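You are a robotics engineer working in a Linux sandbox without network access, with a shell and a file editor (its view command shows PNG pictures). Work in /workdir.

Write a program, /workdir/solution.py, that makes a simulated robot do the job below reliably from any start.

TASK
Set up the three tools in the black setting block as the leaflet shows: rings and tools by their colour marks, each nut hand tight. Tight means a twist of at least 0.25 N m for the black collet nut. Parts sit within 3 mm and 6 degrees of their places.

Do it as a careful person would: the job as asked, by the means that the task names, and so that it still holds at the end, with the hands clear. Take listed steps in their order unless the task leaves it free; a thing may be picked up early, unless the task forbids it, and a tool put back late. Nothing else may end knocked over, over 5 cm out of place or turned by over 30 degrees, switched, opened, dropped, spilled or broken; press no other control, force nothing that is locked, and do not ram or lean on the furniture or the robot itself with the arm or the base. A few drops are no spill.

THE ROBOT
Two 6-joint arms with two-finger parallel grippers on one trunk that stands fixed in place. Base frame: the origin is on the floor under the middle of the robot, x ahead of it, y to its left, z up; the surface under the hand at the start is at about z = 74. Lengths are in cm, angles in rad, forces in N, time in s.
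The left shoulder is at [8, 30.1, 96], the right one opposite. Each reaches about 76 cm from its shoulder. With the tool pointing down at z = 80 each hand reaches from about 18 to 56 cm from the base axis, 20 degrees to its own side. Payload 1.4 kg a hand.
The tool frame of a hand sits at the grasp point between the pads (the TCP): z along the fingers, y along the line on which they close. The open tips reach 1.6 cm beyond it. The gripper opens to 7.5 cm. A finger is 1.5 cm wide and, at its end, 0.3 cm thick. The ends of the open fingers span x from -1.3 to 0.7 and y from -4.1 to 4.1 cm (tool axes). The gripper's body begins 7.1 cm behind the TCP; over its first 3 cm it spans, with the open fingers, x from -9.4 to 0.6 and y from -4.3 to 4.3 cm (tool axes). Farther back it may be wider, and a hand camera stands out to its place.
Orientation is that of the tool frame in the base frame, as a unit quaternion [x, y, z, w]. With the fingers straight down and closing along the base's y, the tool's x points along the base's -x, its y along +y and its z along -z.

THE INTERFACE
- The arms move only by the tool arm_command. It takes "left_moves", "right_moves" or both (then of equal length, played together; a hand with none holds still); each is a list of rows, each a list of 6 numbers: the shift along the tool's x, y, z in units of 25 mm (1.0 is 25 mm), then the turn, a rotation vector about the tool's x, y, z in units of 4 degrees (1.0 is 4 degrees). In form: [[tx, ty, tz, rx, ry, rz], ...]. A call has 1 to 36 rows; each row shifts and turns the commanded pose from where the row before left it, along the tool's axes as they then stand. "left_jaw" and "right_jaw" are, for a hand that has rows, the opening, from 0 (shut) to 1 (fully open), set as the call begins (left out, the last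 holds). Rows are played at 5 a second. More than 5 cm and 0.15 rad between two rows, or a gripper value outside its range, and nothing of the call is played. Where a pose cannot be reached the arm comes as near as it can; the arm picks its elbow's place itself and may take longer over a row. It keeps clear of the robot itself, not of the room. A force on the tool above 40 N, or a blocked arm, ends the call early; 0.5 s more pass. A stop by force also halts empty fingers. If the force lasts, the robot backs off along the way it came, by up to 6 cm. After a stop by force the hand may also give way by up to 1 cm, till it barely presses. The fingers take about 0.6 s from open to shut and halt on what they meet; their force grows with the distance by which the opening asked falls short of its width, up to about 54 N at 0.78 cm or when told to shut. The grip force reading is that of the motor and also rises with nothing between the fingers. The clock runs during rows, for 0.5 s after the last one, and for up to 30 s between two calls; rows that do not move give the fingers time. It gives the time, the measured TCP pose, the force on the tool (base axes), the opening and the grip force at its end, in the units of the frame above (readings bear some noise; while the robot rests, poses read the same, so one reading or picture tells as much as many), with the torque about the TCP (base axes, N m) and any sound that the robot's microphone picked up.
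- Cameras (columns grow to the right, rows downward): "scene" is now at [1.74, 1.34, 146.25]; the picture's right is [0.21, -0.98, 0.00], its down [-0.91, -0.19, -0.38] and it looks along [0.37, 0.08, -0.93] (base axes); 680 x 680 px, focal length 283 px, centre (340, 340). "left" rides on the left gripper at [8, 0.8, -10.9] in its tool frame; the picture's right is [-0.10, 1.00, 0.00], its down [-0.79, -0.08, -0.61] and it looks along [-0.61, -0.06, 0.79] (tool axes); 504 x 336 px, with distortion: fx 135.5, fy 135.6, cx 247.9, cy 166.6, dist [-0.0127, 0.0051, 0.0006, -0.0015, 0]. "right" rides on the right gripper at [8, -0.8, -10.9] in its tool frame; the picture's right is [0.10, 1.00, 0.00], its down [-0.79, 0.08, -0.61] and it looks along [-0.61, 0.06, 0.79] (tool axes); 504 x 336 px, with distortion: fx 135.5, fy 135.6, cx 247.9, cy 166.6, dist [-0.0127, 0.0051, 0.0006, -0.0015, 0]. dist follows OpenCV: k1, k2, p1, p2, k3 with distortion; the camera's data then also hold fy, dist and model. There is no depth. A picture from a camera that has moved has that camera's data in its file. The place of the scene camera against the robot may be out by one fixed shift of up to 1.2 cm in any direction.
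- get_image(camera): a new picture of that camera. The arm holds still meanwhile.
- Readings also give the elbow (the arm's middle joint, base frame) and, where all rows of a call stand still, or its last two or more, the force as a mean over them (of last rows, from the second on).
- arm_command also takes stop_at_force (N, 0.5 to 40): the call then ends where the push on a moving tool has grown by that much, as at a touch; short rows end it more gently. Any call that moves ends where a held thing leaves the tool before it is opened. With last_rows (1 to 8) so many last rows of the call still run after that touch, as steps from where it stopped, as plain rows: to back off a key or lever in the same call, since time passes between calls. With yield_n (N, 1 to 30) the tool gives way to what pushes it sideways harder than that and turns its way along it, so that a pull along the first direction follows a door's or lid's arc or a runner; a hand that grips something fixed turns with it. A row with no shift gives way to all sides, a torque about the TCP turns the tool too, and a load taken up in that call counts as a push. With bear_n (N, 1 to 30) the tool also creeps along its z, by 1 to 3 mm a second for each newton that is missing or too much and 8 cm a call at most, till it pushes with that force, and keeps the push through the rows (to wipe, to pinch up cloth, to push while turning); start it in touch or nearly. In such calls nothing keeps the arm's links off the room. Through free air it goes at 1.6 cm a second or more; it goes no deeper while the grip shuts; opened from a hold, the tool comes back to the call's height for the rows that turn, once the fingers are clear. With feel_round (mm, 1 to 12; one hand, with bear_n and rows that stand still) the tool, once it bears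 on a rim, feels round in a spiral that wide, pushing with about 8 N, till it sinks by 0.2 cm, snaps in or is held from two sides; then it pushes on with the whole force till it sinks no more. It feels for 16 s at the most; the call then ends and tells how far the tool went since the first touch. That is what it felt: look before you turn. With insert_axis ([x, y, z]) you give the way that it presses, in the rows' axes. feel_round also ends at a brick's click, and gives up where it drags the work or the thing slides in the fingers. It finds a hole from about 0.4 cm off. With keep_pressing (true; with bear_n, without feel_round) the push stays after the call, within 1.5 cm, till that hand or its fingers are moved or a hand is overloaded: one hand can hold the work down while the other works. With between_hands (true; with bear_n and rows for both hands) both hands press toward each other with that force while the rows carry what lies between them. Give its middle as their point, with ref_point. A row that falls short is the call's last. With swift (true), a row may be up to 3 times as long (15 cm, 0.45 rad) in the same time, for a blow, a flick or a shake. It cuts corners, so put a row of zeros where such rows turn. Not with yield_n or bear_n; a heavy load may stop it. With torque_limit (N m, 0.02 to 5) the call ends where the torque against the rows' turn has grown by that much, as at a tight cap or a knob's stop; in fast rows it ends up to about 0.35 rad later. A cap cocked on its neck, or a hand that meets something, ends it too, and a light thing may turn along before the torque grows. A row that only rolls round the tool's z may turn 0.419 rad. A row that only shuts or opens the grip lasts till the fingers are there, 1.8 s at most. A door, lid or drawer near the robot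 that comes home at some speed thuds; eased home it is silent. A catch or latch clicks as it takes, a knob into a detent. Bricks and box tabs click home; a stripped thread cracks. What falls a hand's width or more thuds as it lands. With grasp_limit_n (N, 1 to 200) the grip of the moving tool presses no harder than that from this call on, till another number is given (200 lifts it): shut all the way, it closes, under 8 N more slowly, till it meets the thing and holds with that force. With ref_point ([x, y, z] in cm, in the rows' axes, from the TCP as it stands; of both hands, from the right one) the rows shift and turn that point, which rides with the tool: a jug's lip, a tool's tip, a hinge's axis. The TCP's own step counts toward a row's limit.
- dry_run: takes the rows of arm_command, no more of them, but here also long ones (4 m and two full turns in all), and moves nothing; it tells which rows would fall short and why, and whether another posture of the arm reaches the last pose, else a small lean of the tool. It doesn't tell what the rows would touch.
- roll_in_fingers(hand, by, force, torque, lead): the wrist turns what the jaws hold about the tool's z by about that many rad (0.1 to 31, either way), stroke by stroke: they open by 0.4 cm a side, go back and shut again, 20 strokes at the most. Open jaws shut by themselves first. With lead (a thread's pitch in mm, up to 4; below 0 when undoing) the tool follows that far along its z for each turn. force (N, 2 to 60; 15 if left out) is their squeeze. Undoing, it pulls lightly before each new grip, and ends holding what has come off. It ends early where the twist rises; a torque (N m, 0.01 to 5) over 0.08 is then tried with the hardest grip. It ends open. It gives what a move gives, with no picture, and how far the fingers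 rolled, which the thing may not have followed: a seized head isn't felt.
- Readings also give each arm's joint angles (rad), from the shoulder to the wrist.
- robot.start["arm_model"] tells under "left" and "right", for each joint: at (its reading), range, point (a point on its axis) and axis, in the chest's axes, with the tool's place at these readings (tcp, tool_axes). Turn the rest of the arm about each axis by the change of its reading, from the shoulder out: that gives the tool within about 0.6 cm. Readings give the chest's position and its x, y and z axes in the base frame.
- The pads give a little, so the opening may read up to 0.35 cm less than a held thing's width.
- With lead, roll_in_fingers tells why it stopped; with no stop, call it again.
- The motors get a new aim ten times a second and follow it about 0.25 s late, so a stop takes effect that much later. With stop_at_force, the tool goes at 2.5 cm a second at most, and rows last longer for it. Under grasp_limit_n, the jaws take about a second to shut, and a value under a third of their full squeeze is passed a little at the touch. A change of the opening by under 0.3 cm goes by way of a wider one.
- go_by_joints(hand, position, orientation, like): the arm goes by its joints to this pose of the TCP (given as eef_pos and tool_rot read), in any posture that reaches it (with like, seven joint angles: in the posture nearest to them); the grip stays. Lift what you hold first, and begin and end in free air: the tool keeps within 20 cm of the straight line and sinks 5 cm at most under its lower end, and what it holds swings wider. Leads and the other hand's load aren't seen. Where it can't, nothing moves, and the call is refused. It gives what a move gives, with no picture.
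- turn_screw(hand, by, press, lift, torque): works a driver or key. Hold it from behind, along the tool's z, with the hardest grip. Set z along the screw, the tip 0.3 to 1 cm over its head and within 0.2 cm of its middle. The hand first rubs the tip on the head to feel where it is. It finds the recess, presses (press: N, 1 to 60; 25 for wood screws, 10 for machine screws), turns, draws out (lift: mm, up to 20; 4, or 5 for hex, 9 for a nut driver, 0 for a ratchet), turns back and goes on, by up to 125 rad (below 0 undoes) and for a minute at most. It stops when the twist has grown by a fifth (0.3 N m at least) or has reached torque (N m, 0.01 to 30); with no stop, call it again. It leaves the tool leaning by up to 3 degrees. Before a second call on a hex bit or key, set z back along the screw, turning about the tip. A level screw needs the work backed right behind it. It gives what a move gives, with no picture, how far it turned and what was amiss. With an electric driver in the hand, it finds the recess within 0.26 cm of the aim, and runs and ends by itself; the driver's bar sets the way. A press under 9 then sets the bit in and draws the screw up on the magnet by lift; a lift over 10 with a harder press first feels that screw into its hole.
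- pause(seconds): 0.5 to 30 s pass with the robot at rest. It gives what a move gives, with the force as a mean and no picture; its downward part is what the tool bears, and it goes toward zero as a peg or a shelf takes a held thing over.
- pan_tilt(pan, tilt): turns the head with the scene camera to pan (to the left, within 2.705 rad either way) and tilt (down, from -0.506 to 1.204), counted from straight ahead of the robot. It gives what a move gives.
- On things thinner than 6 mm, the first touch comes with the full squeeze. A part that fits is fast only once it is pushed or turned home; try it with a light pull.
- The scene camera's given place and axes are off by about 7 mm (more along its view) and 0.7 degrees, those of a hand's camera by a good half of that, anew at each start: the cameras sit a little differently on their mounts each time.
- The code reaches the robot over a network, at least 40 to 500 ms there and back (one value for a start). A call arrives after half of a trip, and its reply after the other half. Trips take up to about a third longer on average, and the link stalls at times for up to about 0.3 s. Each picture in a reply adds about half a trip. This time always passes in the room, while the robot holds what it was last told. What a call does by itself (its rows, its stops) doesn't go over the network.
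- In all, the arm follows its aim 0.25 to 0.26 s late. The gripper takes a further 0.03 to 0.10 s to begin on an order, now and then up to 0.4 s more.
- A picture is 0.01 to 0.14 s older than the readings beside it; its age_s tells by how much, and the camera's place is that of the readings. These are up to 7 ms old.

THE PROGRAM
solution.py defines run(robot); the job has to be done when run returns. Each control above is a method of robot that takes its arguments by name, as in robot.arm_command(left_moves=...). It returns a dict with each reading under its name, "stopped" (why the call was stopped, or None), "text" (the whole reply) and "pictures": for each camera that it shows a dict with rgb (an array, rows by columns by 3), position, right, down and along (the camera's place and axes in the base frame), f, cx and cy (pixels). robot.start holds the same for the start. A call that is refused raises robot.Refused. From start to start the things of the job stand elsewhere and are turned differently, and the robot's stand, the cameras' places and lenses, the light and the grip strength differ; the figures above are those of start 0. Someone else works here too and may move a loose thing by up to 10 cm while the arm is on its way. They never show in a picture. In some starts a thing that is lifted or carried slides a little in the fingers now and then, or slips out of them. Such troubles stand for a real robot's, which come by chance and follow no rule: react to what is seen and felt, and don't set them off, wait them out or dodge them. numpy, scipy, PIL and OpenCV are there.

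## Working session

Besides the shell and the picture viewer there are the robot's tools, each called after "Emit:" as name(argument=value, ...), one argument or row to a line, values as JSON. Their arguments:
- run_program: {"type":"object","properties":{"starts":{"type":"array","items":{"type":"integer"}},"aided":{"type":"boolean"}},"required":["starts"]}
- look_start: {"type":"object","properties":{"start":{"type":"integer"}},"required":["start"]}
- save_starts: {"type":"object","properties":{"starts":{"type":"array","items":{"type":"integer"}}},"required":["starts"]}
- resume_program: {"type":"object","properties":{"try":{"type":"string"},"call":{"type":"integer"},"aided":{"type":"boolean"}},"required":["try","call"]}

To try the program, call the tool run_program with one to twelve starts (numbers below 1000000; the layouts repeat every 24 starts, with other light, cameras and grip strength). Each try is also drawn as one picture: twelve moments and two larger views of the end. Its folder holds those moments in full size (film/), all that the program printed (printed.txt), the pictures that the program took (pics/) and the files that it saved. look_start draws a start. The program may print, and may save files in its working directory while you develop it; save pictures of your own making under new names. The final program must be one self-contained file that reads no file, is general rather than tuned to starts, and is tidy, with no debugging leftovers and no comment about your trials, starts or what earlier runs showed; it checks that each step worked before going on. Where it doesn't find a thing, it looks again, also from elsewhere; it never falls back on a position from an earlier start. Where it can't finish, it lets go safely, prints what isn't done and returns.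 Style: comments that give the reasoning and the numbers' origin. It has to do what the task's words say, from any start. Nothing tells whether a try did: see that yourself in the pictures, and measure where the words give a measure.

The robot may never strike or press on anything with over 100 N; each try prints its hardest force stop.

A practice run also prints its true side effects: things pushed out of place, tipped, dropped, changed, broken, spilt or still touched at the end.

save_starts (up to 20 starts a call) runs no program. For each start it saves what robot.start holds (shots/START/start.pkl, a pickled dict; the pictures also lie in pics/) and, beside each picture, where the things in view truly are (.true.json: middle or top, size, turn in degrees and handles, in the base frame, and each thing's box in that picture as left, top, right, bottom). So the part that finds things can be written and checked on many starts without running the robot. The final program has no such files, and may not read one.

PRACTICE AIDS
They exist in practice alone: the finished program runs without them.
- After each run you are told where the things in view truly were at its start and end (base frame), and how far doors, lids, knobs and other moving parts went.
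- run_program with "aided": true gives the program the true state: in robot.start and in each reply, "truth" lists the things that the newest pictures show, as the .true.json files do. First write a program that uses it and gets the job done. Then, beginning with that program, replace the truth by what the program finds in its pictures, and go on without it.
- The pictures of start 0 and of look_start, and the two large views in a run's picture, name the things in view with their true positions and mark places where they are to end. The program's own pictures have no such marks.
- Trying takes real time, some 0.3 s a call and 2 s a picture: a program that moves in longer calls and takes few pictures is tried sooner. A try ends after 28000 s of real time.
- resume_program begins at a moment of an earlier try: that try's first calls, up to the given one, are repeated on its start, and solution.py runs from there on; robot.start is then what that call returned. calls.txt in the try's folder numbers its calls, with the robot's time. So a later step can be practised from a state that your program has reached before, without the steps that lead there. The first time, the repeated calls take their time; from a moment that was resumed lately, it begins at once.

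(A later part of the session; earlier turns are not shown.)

```bash
cd /workdir; cat src/d_parts.py src/e_bench.py
```

```text
# ---------------------------------------------------------------------------------------------
# The parts

MATERIALS = ("mirror", "grey", "dark", "gold") + COLOURS + ("wood",)
NOTHING = -1


def materials(shot):
    """How much each pixel looks like each material, 0 to 1. The bounds lie between the values that the
    surfaces show in balanced pictures: wood has a redness of 0.2 and a blueness of -0.28, steel 0.07 and -0.03.
    Upright steel mirrors the bench and has no look of its own."""
    def ramp(x, none, full):
        return np.clip((x - none) / (full - none), 0, 1)

    if shot.materials is None:
        rgb = np.log(shot.image + 0.06)
        light, red, blue = rgb.mean(axis=-1), rgb[..., 0] - rgb[..., 1], rgb[..., 2] - rgb[..., 1]
        warm = ramp(abs(red - 0.23), 0.3, 0.15)
        shot.materials = np.stack([
            np.zeros_like(light),
            ramp(abs(blue), 0.22, 0.09) * ramp(abs(red - 0.07), 0.25, 0.12) * ramp(light, -1.0, -0.5),
            ramp(light, -0.3, -1.0) * ramp(abs(red - 0.12), 0.45, 0.3) * ramp(abs(blue + 0.15), 0.55, 0.35),
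            ramp(blue, -0.35, -0.6) * warm,
            ramp(red, 0.35, 0.7) * ramp(blue, -0.7, -0.4),
            ramp(blue, -0.45, -0.8) * warm,
            ramp(red, 0.0, -0.35) * ramp(blue, 0.0, -0.2),
            ramp(abs(blue + 0.3), 0.17, 0.09) * ramp(abs(red - 0.2), 0.12, 0.06) * ramp(light, -1.1, -0.7)], axis=-1)
    return shot.materials


class Shape:
    """A turned part. Its profile runs from the foot up the outside and down the bore, as (radius,
    height, material up to the next corner); it was measured in close pictures. `tip` is how far above
    the foot the fingertips end, `seat` the foot's height over the bench in its place, and `gates`
    the heights at which it may catch on the way there. `lying` is the foot's height and the axis' tilt when it has toppled."""

    FINE = 0.025

    def __init__(self, name, step, profile, width, tip, seat, gates, lying, sure,
                 weight=0.5, squeeze=40, colour=None, flats=np.inf):
        self.name, self.step, self.colour, self.flats, self.sure = name, step, colour, flats, sure
        self.width, self.tip, self.seat, self.gates, self.lying = width, tip, seat, gates, lying
        self.weight, self.squeeze = weight, squeeze
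        self.corners = np.array([corner[:2] for corner in profile])
        self.material = np.array([MATERIALS.index(corner[2]) for corner in profile] + [NOTHING])
        self.radius, self.height = self.corners.max(axis=0)
        self.opening = width + 2.0
        self.slim = self.height > 6 * width                             # these stand only in the tool stand
        self.hover = max(self.height - tip + 1.5, 3.5)                  # from this far up the fingers clear its top
        self.sides = list(zip(self.corners, np.roll(self.corners, -1, axis=0)))
        # The section as a picture: each cell inside holds the number of the nearest side.
        grid = np.stack(np.meshgrid(np.arange(0, self.radius + 0.1, self.FINE),
                                    np.arange(0, self.height + 0.1, self.FINE)), axis=-1)
        inside = cv2.fillPoly(np.zeros(grid.shape[:2], np.uint8), [np.round(self.corners / self.FINE).astype(np.int32)], 1)
        away = [np.linalg.norm(a + np.clip((grid - a) @ (b - a) / np.sum((b - a) ** 2), 0.02, 0.98)[..., None] * (b - a)
                               - grid, axis=-1) + 9 * (a[0] == b[0] == 0) for a, b in self.sides]
        self.section = np.where(inside, np.argmin(away, axis=0), NOTHING)
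        self.skin = np.vstack([self.circle(*(a + (b - a) * share), 0.35) for a, b in self.sides
                               for share in np.linspace(0, 1, int(np.linalg.norm(b - a) / 0.5) + 1, endpoint=False)])

    def grasp(self, heading, lean):
        """The tool's pose in the part's axes. The part's axis crosses the pads 0.7 cm from their ends, or
        1.1 cm where the part is tall enough."""
        R, pad = attitude(heading, lean), np.array([-0.1, 0, 0.9 if self.height < 5 else 0.5])
        corners = np.array([(x, 0, z) for z, back, _ in FINGER[:3] for x in (0.6, -back)]) - pad
        return pose(R, np.multiply.outer(self.tip - (R[..., 2, :] @ corners.T).min(axis=-1), EZ) - R @ pad)

    def circle(self, r, z, spacing):
        P = r * ring_of(int(2 * np.pi * r / spacing) + 1) + z * EZ
        P[:, 1] = np.clip(P[:, 1], -self.flats, self.flats)
        return P

    def side_at(self, P):
        """The side nearest to each point that lies inside the part."""
        rows, columns = self.section.shape
        r = np.minimum(np.hypot(P[..., 0], P[..., 1]) / self.FINE + 0.5, columns - 1).astype(int)
        z = np.clip(P[..., 2] / self.FINE + 0.5, -1, rows - 1)
        side, across = np.where(z < 0, NOTHING, self.section[z.astype(int), r]), np.abs(P[..., 1]) - self.flats
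        return np.where(across > 0, NOTHING, np.where(across > -0.06, np.minimum(side, 0), side))   # flats are as side 0

    def first_hit(self, eye, P):
        """Follow the rays from the eye through the points: the side that each meets, and how far past its point."""
        ray = (P - eye) / np.linalg.norm(P - eye, axis=1, keepdims=True)
        reach = np.hypot(self.radius, self.height / 2)
        depth = ((self.height / 2 * EZ - P) * ray).sum(axis=1)[:, None] + np.arange(-reach, reach, 0.06)
        sides = self.side_at((P[:, None] + depth[..., None] * ray[:, None]).astype(np.float32))
        rows, first = np.arange(len(P)), np.argmax(sides != NOTHING, axis=1)
        return sides[rows, first], np.where(sides[rows, first] == NOTHING, np.inf, depth[rows, first])

    def outline(self, T, shot):
        """The rims and limbs that the picture shows of the part at pose T, with the materials on their two sides."""
        eye, points, along = apply(inv(T), shot.C[:3, 3]), [], []
        for (r0, z0), (r1, z1) in self.sides:
            if r0 > 0.45:
                P = self.circle(r0, z0, 0.3)
                points.append(P)
                along.append(np.roll(P, -1, axis=0) - np.roll(P, 1, axis=0))
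            cosine = (r0 + (r1 - r0) * (eye[2] - z0) / (z1 - z0)) / np.hypot(*eye[:2]) if z1 - z0 > 0.45 else 2.0
            for turn in (1, -1) * bool(abs(cosine) < 1):
                u = about(2, np.arctan2(eye[1], eye[0]) + turn * np.arccos(cosine))[:, 0]
                if max(r0, r1) * abs(u[1]) < self.flats:
                    share = np.arange(0.15, z1 - z0 - 0.1, 0.25) / (z1 - z0)
                    points.append(np.outer(r0 + (r1 - r0) * share, u) + np.outer(z0 + (z1 - z0) * share, EZ))
                    along.append(np.tile((r1 - r0) * u + (z1 - z0) * EZ, (len(share), 1)))
        P, along = np.vstack(points), np.vstack(along)
        along /= np.linalg.norm(along, axis=1, keepdims=True)
        out = np.cross(along, P - eye)
        out /= np.linalg.norm(out, axis=1, keepdims=True)
        (a, depth_a), (b, depth_b) = self.first_hit(eye, P - 0.1 * out), self.first_hit(eye, P + 0.1 * out)
        swap = (depth_b < depth_a) & ((a == NOTHING) | (self.material[b] != 0)) | (self.material[a] == 0) & (b != NOTHING)
        a, b, out[swap] = np.where(swap, b, a), np.where(swap, a, b), -out[swap]
        ok = (self.material[a] != self.material[b]) & (np.minimum(depth_a, depth_b) > -0.7)
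        ok &= shot.sees(apply(T, P))
        outline = Outline()
        outline.add(P[ok], along[ok], out[ok], (0, 0, 0))
        return outline.placed(T), np.maximum(self.material[np.c_[a, b][ok]], 0)


def tool(name, colour, head, width, lying):
    shank = [(0, 0, "mirror"), (0.58, 0, "mirror"), (0.58, 4.05, colour)]
    return Shape(name, "tool", shank + head, width, 5.5, 8.4, (12.3, 11.8), lying, 0.27, colour=colour)


SHAPES = [
    Shape("collet chuck", "chuck",
          [(0, 0, "mirror"), (2.2, 0, "mirror"), (2.3, 3.2, "mirror"), (3.12, 3.2, "mirror"), (3.15, 5.75, "grey"),
           (2.0, 5.8, "mirror"), (2.0, 8.1, "grey"), (1.57, 8.1, "grey"), (1.55, 9.75, "grey"), (1.22, 9.78, "dark"),
           (0.9, 7.4, "dark"), (0, 7.4, "dark")], 4.0, 6.05, 1.0, (4.0,), (2.65, 90), 0.16, 6.6, 200, flats=2.65),
    Shape("spring collet", "collet",
          [(0.55, 0, "mirror"), (0.9, 0, "mirror"), (1.25, 2.5, "mirror"), (1.2, 3.1, "grey"), (1.05, 3.4, "grey"),
           (0.58, 3.35, "dark")], 2.5, 2.05, 8.4, (10.8,), (0.85, 82), 0.38),
    Shape("collet nut", "nut",
          [(1.6, 0, "dark"), (2.1, 0, "dark"), (2.1, 1.8, "dark"), (1.95, 1.85, "dark"), (1.87, 2.3, "dark"),
           (0.9, 2.3, "dark"), (0.9, 1.8, "dark"), (1.6, 1.8, "dark")], 4.2, 0.45, 10.75, (11.8,), (2.1, 90), 0.31, 1.0),
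    tool("twist drill", "red", [(0.58, 5.55, "gold"), (0.48, 11.1, "gold"), (0, 11.4, "gold")], 1.2, (0.58, 90)),
    tool("countersink", "yellow", [(0.58, 5.7, "dark"), (1.2, 6.1, "dark"), (1.25, 7.2, "dark"), (0, 8.5, "dark")],
         2.5, (0.55, 83)),
    tool("edge finder", "green", [(0.58, 5.65, "dark"), (0.85, 5.7, "dark"), (0.85, 8.6, "dark"), (0.2, 8.8, "mirror"),
                                  (0.2, 10.4, "mirror"), (0.4, 10.8, "mirror"), (0, 11.2, "mirror")], 1.7, (0.55, 87)),
] + [Shape(c + " ring", "ring", [(2.1, 0, c), (2.65, 0, c), (2.6, 1.36, c), (2.12, 1.4, c)],
           5.3, 0.2, 6.8, (10.8, 9.1), (2.65, 90), 0.33, 0.1, 35, c) for c in COLOURS]
CHUCK, COLLET, NUT = SHAPES[:3]
STEPS = ("chuck", "ring", "collet", "nut", "tool")                       # the leaflet's order


def evidence(shape, T, shots, nudges=np.zeros((1, 6))):
    """For each small move of the part about its middle: how well the two sides of its outline show the
    materials that they should (-1 to 1). Also the weight of what is in view."""
    middle, total, weight = apply(T, shape.height / 2 * EZ), np.zeros(len(nudges)), 0.0
    for shot in shots:
        sharpness = shot.focal[0] / np.linalg.norm(middle - shot.C[:3, 3])          # px per cm
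        if sharpness < 2.5:
            continue
        outline, sides = shape.outline(T, shot)
        outline, sides = outline.keep(sides[:, 0] > 0), sides[sides[:, 0] > 0]
        if not len(sides):
            continue
        across = max(1.1, 0.16 * sharpness) * outline.drawn(shot)[1][:, None]
        uv = shot.project(outline.P[:, None] + nudges[:, 3:] + np.cross(nudges[:, :3], (outline.P - middle)[:, None]))
        step = sample(materials(shot), uv - across) - sample(materials(shot), uv + across)
        rows = np.arange(len(sides))
        g = (step[rows, :, sides[:, 0]] - step[rows, :, sides[:, 1]]) / (1 + (sides[:, 1:] > 0))
        total, weight = total + min(sharpness, 8) * g.sum(axis=0), weight + min(sharpness, 8) * len(g)
    return total / max(weight, 60.0), weight


def moved(shape, T, x):
    """The pose after a turn x[:3] about the part's middle and a shift x[3:]."""
    half = pose(p=shape.height / 2 * EZ)
    return nudged(T @ half, x) @ inv(half)


def search(shape, T, shots, spread, rounds=(1.0, 0.35)):
    """The best of poses drawn round T, in narrowing rounds. The columns of `spread` are the ways the pose may be off."""
    draws = np.random.default_rng(1).uniform(-1.7, 1.7, (300, spread.shape[1]))
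    draws[0] = 0
    for scale in rounds:
        nudges = scale * draws @ spread.T
        scores = evidence(shape, T, shots, nudges)[0]
        T = moved(shape, T, nudges[np.argmax(scores)])
    return T, scores.max()


def fit_part(shape, T, shots, spread, reaches=(3, 2, 2)):
    """Fit the outline to the pictures' edges. Returns the pose and the share of the points that lie on an edge."""
    x, information, share = np.zeros(spread.shape[1]), np.eye(spread.shape[1]), 0.0
    for reach in reaches:
        at, seen, count = moved(shape, T, spread @ x), [], 0
        for shot in shots:
            outline = shape.outline(at, shot)[0]
            if len(outline.P):
                index, found, normal = outline.match(shot, shot.C, reach)
                seen.append((shot, apply(inv(at), outline.P[index]), found, normal))
                count += len(outline.P)
        if count < 10:
            return T, 0.0
        x, _, r = robust_fit(lambda v: np.concatenate([
            ((shot.project(apply(moved(shape, T, spread @ v), P)) - found) * normal).sum(axis=1)
            for shot, P, found, normal in seen]), x, np.zeros(len(x)), information, reach / 3, sigma=1.5)
        share = (np.abs(r) < 1.0).sum() / count
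    return moved(shape, T, spread @ x), share


def freedom(**ways):
    """A `spread` from named ways in the base frame: turns rx, ry, rz (rad) and shifts x, y, z (cm)."""
    return np.array([size * np.eye(6)[("rx", "ry", "rz", "x", "y", "z").index(way)] for way, size in ways.items()]).T


def settled(shape, T, shots, doubt):
    """A resting part's pose, fitted from a guess that is off by about `doubt` (cm), and the evidence for it."""
    upright = abs(T[2, 2]) > 0.9
    ways = dict(x=doubt, y=doubt) if upright else dict(x=doubt, y=doubt, rz=0.3 * doubt)
    T, score = search(shape, T, shots, freedom(**ways))
    if score > 0.7 * shape.sure:
        if shape is CHUCK and upright:
            turns = spun(T, np.radians(np.arange(-90, 90, 10)))
            T, ways["rz"] = max(turns, key=lambda U: evidence(shape, U, shots)[0][0]), 0.3
        T = fit_part(shape, T, shots, 0.6 * freedom(**ways))[0]
        score = max(score, evidence(shape, T, shots)[0][0])
    return T, score


def standing(shape, seat, shots):
    """How high a part stands over its seat, and the evidence that it is there at all."""
    T, score = search(shape, raised(seat, 1.0), shots, freedom(x=0.06, y=0.06, z=1.2), (1.0, 0.3))
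    T = fit_part(shape, T, shots, freedom(x=0.05, y=0.05, z=0.3))[0]
    return T[2, 3] - seat[2, 3], max(score, evidence(shape, T, shots)[0][0])


def centred(hold):
    """A pose in tool axes as the closed pads leave it: the part's axis lies midway between them."""
    axis = hold[:3, 2] * (1, 0, 1)
    return pose(rot(np.cross(hold[:3, 2], axis / np.linalg.norm(axis))) @ hold[:3, :3], hold[:3, 3] * (1, 0, 1))


def in_hand(shape, T, hold, shot):
    """A held part's pose in tool axes, and the evidence for it. One picture can't tell lower from nearer, but
    between the pads a part only slides the way its weight pulls, or swings about them."""
    def ways(slide, swing):
        pivot = np.r_[T[:3, 1], np.cross(T[:3, 1], apply(T @ hold, shape.height / 2 * EZ) - apply(T, 0.8 * EZ))]
        return np.array([np.r_[0, 0, 0, 0.04 * np.cross(EZ, T[:3, 1])], np.r_[0, 0, 0, slide * EZ], swing * pivot]).T

    fits = [fit_part(shape, T @ hold, [shot], ways(0.2, 0.015)),
            fit_part(shape, search(shape, T @ hold, [shot], ways(0.6, 0.17), (1.0, 0.5, 0.2))[0], [shot], ways(0.2, 0.1))]
    scores = [evidence(shape, U, [shot])[0][0] + share for U, share in fits]
    best = int(scores[1] > scores[0] + 0.2)                             # a swing has to show clearly
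    return inv(T) @ fits[best][0], scores[best]


# ---------------------------------------------------------------------------------------------
# What stands on the bench

class Part:
    def __init__(self, shape, T):
        self.shape, self.T = shape, T
        self.place, self.home = None, False   # the colour of the place where it sits, and whether right down
        self.turned, self.tight = 0.0, False  # of a nut

    def sit(self, place, seat, height):
        """Pictures give the height to about 0.25 cm; parts that catch on the way stand 0.9 cm high or more."""
        self.place, self.home = place, height < 0.55
        self.T = seat if self.home else raised(seat, height)

    @property
    def done(self):
        return self.home and self.shape.colour in (None, self.place)


class Volume:
    """What the pictures show at each point of the space over the bench: the mean look of each material, and
    whether any of them sees bare wood through the point."""

    X, Y, Z, STEP = np.arange(21.0, 88.0, 0.5), np.arange(-72.0, 72.0, 0.5), np.arange(0.5, 12.0, 1.0), 0.5

    def __init__(self, shots):
        self.shots = shots
        P = np.stack(np.meshgrid(self.X, self.Y, TABLE + self.Z, indexing="ij"), axis=-1).astype(np.float32)
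        total, count = np.zeros(P.shape[:3] + (len(MATERIALS),), np.float32), np.zeros(P.shape[:3], np.float32)
        bare = np.zeros(P.shape[:3], np.float32)
        for shot in shots:
            sharpness = shot.focal[0] / np.linalg.norm(P - shot.C[:3, 3], axis=-1)
            near = (sharpness > 2.3) & ((P - shot.C[:3, 3]) @ shot.C[:3, 2] > 1.0)
            uv = shot.project(P[near])
            weight, look = shot.open_at(uv) * sharpness[near], sample(materials(shot), uv)
            total[near] += weight[:, None] * look
            count[near] += weight
            bare[near] = np.maximum(bare[near], look[:, -1] * (weight > 0))
        self.look = np.ascontiguousarray((total / np.maximum(count, 1.0)[..., None]).transpose(3, 2, 0, 1))
        self.covered = (count[..., 0] > 0) & ((bare[..., 0] < 0.5) | (self.look[-1, 0] < 0.2))

    def response(self, shape, rest):
        """For each place on the bench, how much more the part's surfaces show there than round about."""
        P = shape.skin[np.abs(shape.first_hit(apply(inv(rest), (-25, 0, TABLE + 60)), shape.skin)[1]) < 0.15]
        material = shape.material[shape.side_at(P)]
        P = apply(rest, P)
        total, kinds = 0.0, set(material[material > 0])
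        for kind in kinds:
            level = np.clip(P[material == kind, 2] - TABLE, 0, len(self.Z) - 1).astype(int)
            cell = np.round(P[material == kind, :2] / self.STEP).astype(int) + 16
            for z in set(level):
                kernel = np.zeros((33, 33), np.float32)
                np.add.at(kernel, tuple(cell[level == z].T), 1 / len(level) / len(kinds))
                total = total + cv2.filter2D(self.look[kind, z], -1, kernel)
        return total - cv2.GaussianBlur(total, (0, 0), 4.0)

    def proposals(self, shape, rests):
        """Poses at which the part may rest in one of these ways, the likeliest first."""
        responses = np.array([self.response(shape, rest) for rest in rests])
        best = responses.max(axis=0)
        peaks = np.argwhere((best == cv2.dilate(best, np.ones((7, 7)))) & (best > 0.03))
        return [shifted(rests[np.argmax(responses[:, i, j])], (self.X[i], self.Y[j], 0))
                for i, j in sorted(peaks, key=lambda peak: -best[tuple(peak)])]

    def nearest(self, point):
        """The five pictures that show this point best."""
        return sorted((shot for shot in self.shots if shot.sees(point[None])[0]),
                      key=lambda shot: np.linalg.norm(point - shot.C[:3, 3]) / shot.focal[0])[:5]


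def rests(shape, upright):
    """Poses over the origin in which the part can rest on the bench."""
    if upright:
        return [pose(p=(TABLE + 0.5 * shape.slim) * EZ)]                # the tool stand's holes have a floor
    height, tilt = shape.lying
    turned = attitude(np.radians(np.arange(0, 360, 22.5)), np.radians(180 - tilt))
    return [pose(R, (TABLE + height) * EZ - shape.height / 2 * R[:, 2] * (1, 1, 0)) for R in turned]


CELL, CORNER = 0.4, np.array([10.0, -85.0])
GRID = np.mgrid[CORNER[0]:95:CELL, CORNER[1]:85:CELL, 0:1][..., 0].transpose(1, 2, 0)


def cells(P):
    index = np.clip(np.round((P[..., :2] - CORNER) / CELL), 0, np.subtract(GRID.shape[:2], 1)).astype(int)
    return index[..., 0], index[..., 1]


class Space:
    """Distances from what stands on the bench, given its heights: one plan view for each level."""

    LEVELS = np.r_[0:7:0.5, 7:21:1.0, 21:28:2.0].astype(np.float32)

    def __init__(self, height):
        self.away = CELL * np.dstack([cv2.distanceTransform(np.uint8(height <= low), cv2.DIST_L2, 5).clip(0, 99)
                                      for low in self.LEVELS[:-1]])

    def gap(self, T, balls):
        """The least clearance of these balls at each tool pose. Fingers may come 1 cm nearer to the bare bench."""
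        P = apply(T, balls[:, :3]).astype(np.float32)
        z = P[..., 2] - TABLE
        squares = self.away[cells(P)] ** 2 + np.maximum(z[..., None] - self.LEVELS[1:], 0) ** 2
        return (np.minimum(np.sqrt(squares.min(axis=-1)), z + (balls[:, 3] < 0.9)) - balls[:, 3]).min(axis=-1)


class Bench:
    def __init__(self, origin):
        self.origin, self.parts = origin, []
        self.fixed, self.clutter = None, None

    def seat(self, shape, colour):
        """A part's pose in its place. The chuck's flats face the lugs, which stand ahead of and behind the bore."""
        return pose(about(2, np.pi / 2), self.origin + (0, BORE_Y[colour], shape.seat))

    def stack(self, colour):
        return sorted((part for part in self.parts if part.place == colour), key=lambda part: STEPS.index(part.shape.step))

    def has(self, step, colour):
        return any(part.shape.step == step and part.done for part in self.stack(colour))

    def outline(self, eye):
        return bench_outline(self.origin, eye, [colour for colour in COLOURS if not self.stack(colour)])

    def furniture(self, shots):
        """Heights of the block, the leaflet, the leaflets of the work places on either side, and the robot's trunk."""
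        def sheet(depth):
            return np.clip(depth * 26.5 / 14.6 + 0.5, 0, 26.5)

        leaflet = slide(leaflet_outline(), shots, self.origin + (11, 0, 0), (7, 12), np.radians(np.arange(-7.5, 8, 2.5)))
        x, y, _ = np.moveaxis(GRID - self.origin, -1, 0)
        depth, across, _ = np.moveaxis(apply(inv(leaflet), GRID), -1, 0)
        block, lugs = (abs(x) < 4.1) & (abs(y) < 14.5), (abs(x) > 2.4) & (abs((y + 5) % 10 - 5) < 1.9)
        return np.max([1.5 * ((abs(x) < 4.9) & (abs(y) < 16.5)), block * (4.0 + 1.4 * lugs),
                       sheet(depth) * (abs(across) < 21.2) * (depth < 19.5), sheet(x - 12) * (abs(y) > 54),
                       30.0 * (GRID[..., 0] < 14.5) * (abs(GRID[..., 1]) < 22)], axis=0)

    def heights(self, parts):
        height = np.zeros(GRID.shape[:2], np.float32)
        for part in parts:
            P = apply(part.T, part.shape.skin)
            np.maximum.at(height, cells(P), P[:, 2] - TABLE)
        return cv2.morphologyEx(height, cv2.MORPH_CLOSE, np.ones((3, 3)))

    def space(self, without=(), built=False):
        """The room without these parts; `built`: as it will be once the chucks have their nuts on."""
        parts = [part for part in self.parts if part not in without]
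        parts += [Part(shape, self.seat(shape, colour)) for shape in (CHUCK, NUT) for colour in COLOURS if built]
        return Space(np.max([self.fixed, self.clutter, self.heights(parts)], axis=0))

    def find(self, volume, shape, count, upright):
        """Add up to `count` parts of one shape: the proposals in free places whose outlines fit best."""
        taken, found = cv2.dilate(np.maximum(self.fixed, self.heights(self.parts)), np.ones((3, 3))) > 0, []
        for T in volume.proposals(shape, rests(shape, upright)):
            middle = apply(T, shape.height / 2 * EZ)
            if taken[cells(middle)] or not -24.5 < middle[0] - self.origin[0] < 33:
                continue
            found.append(settled(shape, T, volume.nearest(middle), 0.45))
            sure = sum(score > 1.15 * shape.sure for _, score in found)
            if len(found) >= (3 + 2 * count if sure >= count else 30):
                break
        chosen = []
        for T, score in sorted(found, key=lambda fit: -fit[1]):
            if score > shape.sure and all(np.linalg.norm(T[:2, 3] - part.T[:2, 3]) > 1.8 * shape.radius for part in chosen):
                chosen.append(Part(shape, T))
        self.parts += chosen[:count]

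    def find_seated(self, volume, shape):
        """Look for a part on top of the places that are ready for it."""
        for colour in COLOURS:
            seat = self.seat(shape, colour)
            if self.lacking(shape) and len(self.stack(colour)) == STEPS.index(shape.step):
                height, score = standing(shape, seat, volume.nearest(apply(seat, shape.height / 2 * EZ)))
                if score > max(0.8 * shape.sure, 0.22):
                    self.parts.append(Part(shape, seat))
                    self.parts[-1].sit(colour, seat, height)

    def lacking(self, shape):
        return (1 if shape.colour else 3) - sum(part.shape is shape for part in self.parts)

    def take_in(self, shots):
        """Find all loose parts anew, and whatever else lies about."""
        if self.fixed is None:
            self.fixed = self.furniture(shots[::2])
        volume = Volume(shots)
        self.parts = [part for part in self.parts if part.place]
        for upright in (True, False):
            for shape in sorted(SHAPES, key=lambda shape: -shape.height * shape.radius):
                if not upright:
                    self.find_seated(volume, shape)
                if self.lacking(shape):
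                    self.find(volume, shape, self.lacking(shape), upright)
        # Whatever else hides the wood is clutter. Between the tapes the tool stand, 3 cm high, is the
        # tallest; the neighbouring work places have parts of up to 6.2 cm.
        at = (GRID[..., :2] - (volume.X[0], volume.Y[0]))[..., ::-1] / volume.STEP
        covered = cv2.remap(np.uint8(volume.covered), at.astype(np.float32), None, cv2.INTER_NEAREST) > 0
        known = np.maximum(self.fixed, self.heights(part for part in self.parts if part.shape.step != "tool"))
        x, y, _ = np.moveaxis(GRID - self.origin, -1, 0)
        covered &= (cv2.dilate(known, np.ones((5, 5))) == 0) & (abs(abs(y) - 41) > 1.5) & (x > -23)
        self.clutter = cv2.morphologyEx(np.uint8(covered), cv2.MORPH_OPEN, np.ones((2, 2))) * np.where(abs(y) < 41, 3.0, 6.5)
```

```bash
cd /workdir; cat src/f_plan.py src/g_rig.py
```

```text
# ---------------------------------------------------------------------------------------------
# Choosing grasps and ways

LEANS = np.radians(np.r_[0, 10, 18, 25, 30:66:3])
HEADINGS = np.radians(np.arange(-180, 180, 10))
CARRY_GAP = 2.2                               # cm; the tool strays by about 1 cm on the way


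def strain(arm, T, rise, space, opening):
    """A cost for each tool pose, also to be reached from `rise` above. It grows near the joints' ends, with a
    bent wrist and near other things, and is infinite where the pose can't be had."""
    q = arm.joints(T)
    room = np.minimum(leeway(q), leeway(arm.joints(raised(T, rise))) + 0.03)
    gap = np.full(room.shape, -9.0)
    gap[room > 0.06] = space.gap(T[room > 0.06], hand_balls(arm.hand, opening))
    cost = (6 * np.maximum(0.35 - room, 0) + 4 * np.maximum(1.4 - gap, 0) ** 2
            + 0.5 * (q[..., 4] - np.pi / 2) ** 2 + 0.1 * q[..., 5] ** 2)
    return np.where(gap > -0.4, cost, np.inf)                          # the balls are oversize by that much


def spins(shape):
    """The turns about its axis that leave a part the same, in steps of HEADINGS."""
    return (0, len(HEADINGS) // 2) if shape is CHUCK else range(len(HEADINGS))


def rise_over(shape, goal):
    """How high over its goal a part is brought before it is lowered."""
    return max(shape.gates[0] - shape.seat + 1.5, shape.hover) if goal[2, 3] > TABLE + 0.7 else shape.hover


class Move:
    """One carry of a part: with which arm and grasp, to which pose, and to which colour's place (None: the bench)."""

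    def __init__(self, cost, part, arm, grasp, goal, place):
        self.cost, self.part, self.arm, self.grasp, self.goal, self.place = cost, part, arm, grasp, goal, place


class Planner:
    """Rates the ways of taking one part from pose to pose, in the room that the other things leave."""

    STOPOVER = 5.0                            # the cost of setting the part down and taking it anew

    def __init__(self, bench, arms, part):
        self.bench, self.arms, self.part, self.shape = bench, arms, part, part.shape
        self.grasps = self.shape.grasp(HEADINGS, LEANS[:, None])
        self.spaces = {}
        self.from_here = self.taking(part.T, part.place)

    def space(self, place):
        if place not in self.spaces:
            self.spaces[place] = self.bench.space([self.part] + (self.bench.stack(place) if place else []))
        return self.spaces[place]

    def table(self, T, space, rise):
        """The strain of each arm, lean and heading, with the part at T."""
        return np.array([strain(arm, T @ self.grasps, rise, space, self.shape.opening) for arm in self.arms])

    def taking(self, T, place):
        """At a lean of some 20 degrees the camera has both the part and the block in view."""
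        return self.table(T, self.space(place), self.shape.hover) + (LEANS[:, None] - 0.35) ** 2

    def putting(self, T, place):
        """The strain at the best of the spins that the goal allows."""
        table = self.table(T, self.space(place), rise_over(self.shape, T))
        return np.min([np.roll(table, k, axis=-1) for k in spins(self.shape)], axis=0)

    def move(self, costs, goal, place):
        arm, lean, heading = np.unravel_index(np.argmin(costs), costs.shape)
        return Move(costs.min(), self.part, self.arms[arm], self.grasps[lean, heading], goal, place)

    def stopovers(self):
        """Where the part can wait for another grasp: on a free patch of the bench, or, a tool, in an empty chuck."""
        if self.shape.step == "tool":
            yield from ((self.bench.seat(self.shape, colour), colour) for colour in COLOURS
                        if any(part.shape is NUT for part in self.bench.stack(colour)[-1:]))
            if self.shape.slim:
                return
        ahead = GRID[..., 0] - self.bench.origin[0]
        free = self.space(None).away[..., 0] * (ahead > -20) * (ahead < 0)
        for _ in range(8):
            at = np.unravel_index(np.argmax(np.minimum(free, 7) - 0.06 * abs(GRID[..., 1])), free.shape)
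            if free[at] > self.shape.radius + 2:
                turns = (0, np.pi / 3, -np.pi / 3) if self.shape is CHUCK else (0,)
                yield from ((pose(about(2, turn), GRID[at] + TABLE * EZ), None) for turn in turns)
            free = free * (np.linalg.norm(GRID - GRID[at], axis=-1) > 6)

    def detour(self, colour):
        """The best move to a stopover on the way to this colour's place."""
        last = self.putting(self.bench.seat(self.shape, colour), colour)
        moves = [self.move(self.from_here + self.putting(T, place) + (self.taking(T, place) + last).min() + self.STOPOVER,
                           T, place) for T, place in self.stopovers() if place != colour]
        return min(moves, key=lambda move: move.cost, default=self.move(last + np.inf, None, None))

    def toward(self, colour):
        """The next move toward this colour's place."""
        seat = self.bench.seat(self.shape, colour)
        direct = self.move(self.from_here + self.putting(seat, colour), seat, colour)
        return direct if direct.cost < self.STOPOVER + 1 else min(direct, self.detour(colour), key=lambda move: move.cost)

    def walled_in(self):
        """Whether the chucks, once set up, will be in the way of taking this part."""
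        later = self.table(self.part.T, self.bench.space([self.part], built=True), self.shape.hover)
        return later.min() > self.from_here.min() + 3


def next_move(bench, arms, step):
    """The move to make next in this step of the leaflet, or None when the step is done."""
    todo = [colour for colour in COLOURS if not bench.has(step, colour)]
    if not todo:
        return None
    if step == "chuck" and len(todo) == 3:    # what stands behind the block is fetched while it still can be
        for part in sorted(bench.parts, key=lambda part: part.shape is CHUCK):
            planner = Planner(bench, arms, part) if part.T[0, 3] > bench.origin[0] else None
            if planner and planner.walled_in():
                moves = map(planner.toward, todo) if part.shape is CHUCK else [planner.detour(part.shape.colour or "yellow")]
                move = min(moves, key=lambda move: move.cost)
                if np.isfinite(move.cost):
                    return move
    planners = [Planner(bench, arms, part) for part in bench.parts if part.shape.step == step and not part.done]
    moves = {(i, j): planner.toward(colour) for i, planner in enumerate(planners)
             for j, colour in enumerate(todo)
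             if planner.shape.colour in (None, colour) and all(part.done or part is planner.part for part in bench.stack(colour))}
    costs = np.full((len(planners), len(todo)), 999.0)
    for pair, move in moves.items():
        costs[pair] = min(move.cost, 99)
    shared_out = [moves[pair] for pair in zip(*linear_sum_assignment(costs)) if costs[pair] < 99]
    if not shared_out:
        raise Trouble("no %s in sight and reach for the %s place" % (step, todo[0]))
    # A tool that has to wait in another's chuck goes first, and on from there at once.
    return min(shared_out, key=lambda move: move.cost - 50 * any(
        place not in (None, move.part.shape.colour or place) for place in (move.place, move.part.place)))


def paced(arm, vias):
    """Rows of readings through the vias: at most 3.2 cm and 0.1 rad a row, with corners and ends rounded off."""
    rows = [vias[0]] * 5
    for a, b in zip(vias, vias[1:]):
        T = arm.roughly(np.linspace(a, b, 9))
        way = np.linalg.norm(np.diff(T[:, :3, 3], axis=0), axis=1).max()
        turn = np.linalg.norm(rotvec(T[1:, :3, :3] @ T[:-1, :3, :3].swapaxes(1, 2)), axis=1).max()
        rows += list(np.linspace(a, b, int(np.ceil(max(8 * way / 3.2, 8 * turn / 0.1, np.abs(b - a).max() / 0.13))) + 1)[1:])
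    rows = np.array(rows + [vias[-1]] * 4)
    return sum(weight * rows[k:len(rows) - 4 + k] for k, weight in enumerate((0.1, 0.25, 0.3, 0.25, 0.1)))[1:]


def drawn_in(arm, T, inward=0.0, room=0.1):
    """The posture for a pose that is drawn toward the shoulder by `inward`, or further till it leaves the
    joints that much room. None where that can't be had."""
    toward = (SHOULDER[arm.hand] - T[:3, 3]) * (1, 1, 0)
    options = arm.joints(shifted(T, np.outer(inward + np.arange(0, 14, 1.0), toward / np.linalg.norm(toward))))
    good = leeway(options) > room
    return options[np.argmax(good)] if good.any() else None


def lifted(arm, q, height, inward):
    """The posture with the tool brought up to this height and drawn in; q itself where that can't be had."""
    T = arm.roughly(q)
    higher = drawn_in(arm, raised(T, max(height - T[2, 3], 0)), inward, min(0.1, leeway(q) - 0.01))
    return q if higher is None else higher


def find_way(arm, goal, space, balls):
    """The lowest way from the arm's posture to the goal posture that keeps clear. Near its ends, where things
    may be closer anyway, the clearance only has to grow."""
    start, best = arm.wanted, (-np.inf, None)
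    lowest = min(arm.roughly(start)[2, 3], arm.roughly(goal)[2, 3])
    for inward in (0, 7, 15):
        for height in np.arange(lowest, max(112, lowest + 1), 2.5):
            rows = paced(arm, [start, lifted(arm, start, height, inward), lifted(arm, goal, height, inward), goal])
            ends = np.vstack([start, rows])
            T = arm.roughly(np.linspace(ends[:-1], ends[1:], 3, axis=1).reshape(-1, 6))
            gap, P = space.gap(T, balls), T[:, :3, 3]
            wanted = np.minimum(CARRY_GAP, np.minimum(*(gap[k] - 0.4 + 0.25 * np.linalg.norm(P - P[k], axis=1) for k in (0, -1))))
            if (gap >= wanted).all():
                return rows
            best = max(best, ((gap - wanted).min(), rows), key=lambda way: way[0])
    if best[0] < -1.0:
        raise Trouble("no clear way for the %s arm" % arm.hand)
    return best[1]


def best_stroke(arms, foot, space, leans):
    """The arm, the lean, and the first and last heading with which a nut can be turned furthest at a time."""
    strokes = []
    for arm in arms:
        grips = shifted(NUT.grasp(HEADINGS, leans[:, None]), foot)
        for lean, costs in zip(leans, strain(arm, grips, 0.5, space, NUT.opening)):
            for k in range(len(HEADINGS)):
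                n = int(np.cumprod(costs[k:k + 19] < 2.6).sum())
                if n > 3:
                    strokes.append((n - 2 * costs[k:k + n].mean(), arm, lean, HEADINGS[k + n - 1], HEADINGS[k]))
    if not strokes:
        raise Trouble("no arm can turn the nut")
    return max(strokes, key=lambda stroke: stroke[0])[1:]


# ---------------------------------------------------------------------------------------------
# Moving and looking

def hand_pose(hand, x, y, z, heading, lean):
    """A tool pose, given for the left hand in cm and degrees and mirrored for the right."""
    return pose(attitude(np.radians(heading) * SIDE[hand], np.radians(lean)), (x, y * SIDE[hand], z))


FACING_WALL, PARKED = (46, 48, 114, 25, 72), (38, 62, 112, 45, 60)
# Six views of its half of the bench for each hand, high enough to clear the tallest tool. The right hand takes
# each row of three in reverse, so that the hands stay 58 cm apart.
VIEWS = (((34, 52, 100, 30, 8), (32, 30, 100, 0, 8), (34, 10, 100, -30, 8)),
         ((52, 8, 100, -15, 27), (56, 30, 100, 0, 27), (52, 50, 100, 10, 27)))
PRELOAD = np.array([0.007, 0.012, 0.012, 0.012, 0.01, 0.01])           # rad; about the joints' play


class Rig:
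    def __init__(self, robot):
        self.robot, self.reply = robot, robot.start
        self.arms = [Arm(hand, robot.start) for hand in HANDS]
        self.bench = None

    def take(self, reply):
        self.reply = reply
        for arm in self.arms:
            arm.read(reply)

    def play(self, routes, jaw=None, free=True, **options):
        """Play routes of joint readings, keyed by arm. In free air the joints' friction is learnt anew.
        A stop is trouble, unless a torque limit asks for it and the nut holds or slips in the fingers."""
        routes = {arm: list(route) for arm, route in routes.items()}
        while any(routes.values()):
            paths = {arm: arm.commands(route) for arm, route in routes.items()}
            for arm, path in paths.items():
                poses = np.array(path + path[-1:] * (max(map(len, paths.values())) - len(path)))
                steps, arm.aim = inv(poses[:-1]) @ poses[1:], poses[-1]
                options[arm.hand + "_moves"] = np.c_[steps[:, :3, 3] / 2.5, np.degrees(rotvec(steps[:, :3, :3])) / 4].tolist()
                if jaw is not None:
                    options[arm.hand + "_jaw"] = float(np.clip(jaw / OPEN, 0, 1))
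            try:
                self.take(self.robot.arm_command(**options))
                stopped = next((key for key in self.reply if "out of reach" in key), self.reply["stopped"])
            except self.robot.Refused as refusal:
                stopped = "refused: %s" % refusal
            if stopped and "torque_limit" in options and ("torque" in stopped or "left the tool" in stopped):
                for arm in self.arms:                                   # both are now told to stay as they stand
                    arm.aim, arm.wanted, arm.exerted = reading(self.reply, arm.hand), arm.q, np.zeros(3)
                return
            if stopped:
                self.regain()
                raise Trouble(stopped)
        if free:
            for arm in routes:
                arm.feel_friction()

    def regain(self):
        """Rows count from the pose last commanded, and after a stop that is known only roughly. Sending each
        arm to where it stands, or failing that a little out and up, makes it known again."""
        for arm in self.arms:
            arm.force = arm.exerted = arm.force * (arm.opening > 0.3)
            arm.aim, arm.wanted = reading(self.reply, arm.hand), arm.q
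            for T in shifted(arm.target(0.0), np.outer((0, 3), EX + EZ)):
                try:
                    self.take(self.robot.go_by_joints(
                        hand=arm.hand, position=T[:3, 3].tolist(), like=np.insert(arm.q, 2, 0).tolist(),
                        orientation=Rotation.from_matrix(T[:3, :3]).as_quat().tolist()))
                except self.robot.Refused:
                    continue
                arm.aim, arm.wanted = T, arm.q
                break

    def wait(self, arm, rows, **options):
        self.play({arm: [arm.wanted] * rows}, free=False, **options)

    def go(self, arm, *goals, step=1.5, **options):
        """Straight on through the goals (true poses), slowing down at the last."""
        poses = [arm.true(arm.wanted)]
        for T in goals:
            poses += between(poses[-1], T, step, 0.085)
        d = difference(poses[-2], poses[-1])
        self.play({arm: arm.route(poses[1:-1] + [nudged(poses[-1], d * share) for share in (0.35, 0.08, 0.0)])}, **options)

    def creep(self, arm, T, tolerance=np.inf):
        """Come to T with each joint arriving from the side from which it will go on downward. That way
        the friction acts alike each time, and the tool comes to rest within about 0.6 mm."""
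        way = np.where(arm.joints(raised(T, -2)) < arm.joints(T), -1.0, 1.0)
        for _ in range(4):
            q = arm.route([T])[0]
            self.play({arm: [q - share * way * PRELOAD for share in (1, 1, 0.9, 0.55, 0.25, 0.07, 0)]})
            if np.linalg.norm(difference(T, arm.true())[3:] * (1, 1, 0.5)) < tolerance:
                break

    def swing(self, *poses):
        """Both arms at once, high over the bench."""
        goals = {arm: drawn_in(arm, hand_pose(arm.hand, *T)) for arm, T in zip(self.arms, poses)}
        self.play({arm: paced(arm, [arm.wanted, q]) for arm, q in goals.items() if q is not None}, OPEN)

    def travel(self, arm, T, jaw=None):
        """To a pose by a clear way, with the other arm parked."""
        other = self.arms[arm is self.arms[0]]
        if np.linalg.norm(T[:3, 3] - hand_pose(arm.hand, *PARKED)[:3, 3]) > 1:
            self.park(other)
        balls = hand_balls(arm.hand, max(arm.opening, jaw or 0))
        if arm.part:
            skin = apply(arm.hold, arm.part.shape.skin[::len(arm.part.shape.skin) // 100 + 1])
            balls = np.vstack([balls, np.c_[skin, np.full(len(skin), 0.1)]])
        self.play({arm: find_way(arm, arm.route([T])[0], self.bench.space([arm.part]), balls)}, jaw)

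    def park(self, arm):
        T = hand_pose(arm.hand, *PARKED)
        if np.linalg.norm(arm.true()[:3, 3] - T[:3, 3]) > 5:
            self.travel(arm, T)

    def picture(self, camera):
        return Shot(self.robot.get_image(camera=camera)["pictures"][camera])

    def locate(self, shot, prior):
        """Fit a picture to the bench, leaving out what the parts hide. See `fit_camera`."""
        clear = shot.clear
        shot.hide(apply(part.T, part.shape.skin[::5]) for part in self.bench.parts)
        fit = fit_camera(shot, self.bench.outline(shot.C[:3, 3]), shot.C, prior)
        shot.clear = clear
        return fit

    def look(self, arm):
        """A picture by this hand's camera. The arm learns from it where it truly is."""
        shot = self.picture(arm.hand)
        shot.C, prior = arm.camera()
        shot.hide(apply(arm.true(), P) for P in hand_pieces(arm.opening))
        shot.balance()
        if arm.part:
            arm.part.T = arm.true() @ arm.hold
        x, covariance, share = self.locate(shot, prior)
        if share > 0.35:
            # The arm's own belief went into the fit; take it out again, or it would count twice.
            wide = np.linalg.inv(np.linalg.inv(covariance) - 0.96 * np.linalg.inv(prior))
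            arm.learn(nudged(shot.C, wide @ np.linalg.solve(covariance, x)), wide)
            shot.C = arm.camera()[0]
        return shot

    def begin(self):
        """Find the block, and measure how each hand's camera sits by the dark fingers against the plain wall."""
        self.swing(FACING_WALL, FACING_WALL)
        for arm in self.arms:
            shot = self.picture(arm.hand)
            shot.image /= np.median(shot.image)
            prior = np.diag([0.005] * 3 + [0.45] * 3) ** 2
            arm.mount = nudged(arm.mount, fit_camera(shot, hand_outline(arm.hand, arm.opening), arm.mount, prior)[0])
        self.robot.pan_tilt(pan=0.0, tilt=1.0)

    def survey(self, variant=0):
        """Look the whole bench over, from raised hands. Each variant moves the hands' views by a few cm."""
        scene = self.picture("scene")
        scene.balance()
        self.bench = self.bench or Bench(find_block(scene))
        scene.C = nudged(scene.C, self.locate(scene, np.diag([0.015] * 3 + [1.5] * 3) ** 2)[0])
        shots, shift = [scene], ((0, 0, 0, 0, 0), (5, -6, -2, -10, 8), (-2, 5, -2, 10, 0))[variant % 3]
        for row in VIEWS:
            for left, right in zip(row, row[::-1]):
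                self.swing(np.add(left, shift), np.add(right, shift))
                shots += [self.look(arm) for arm in self.arms]
        self.bench.take_in(shots)
```

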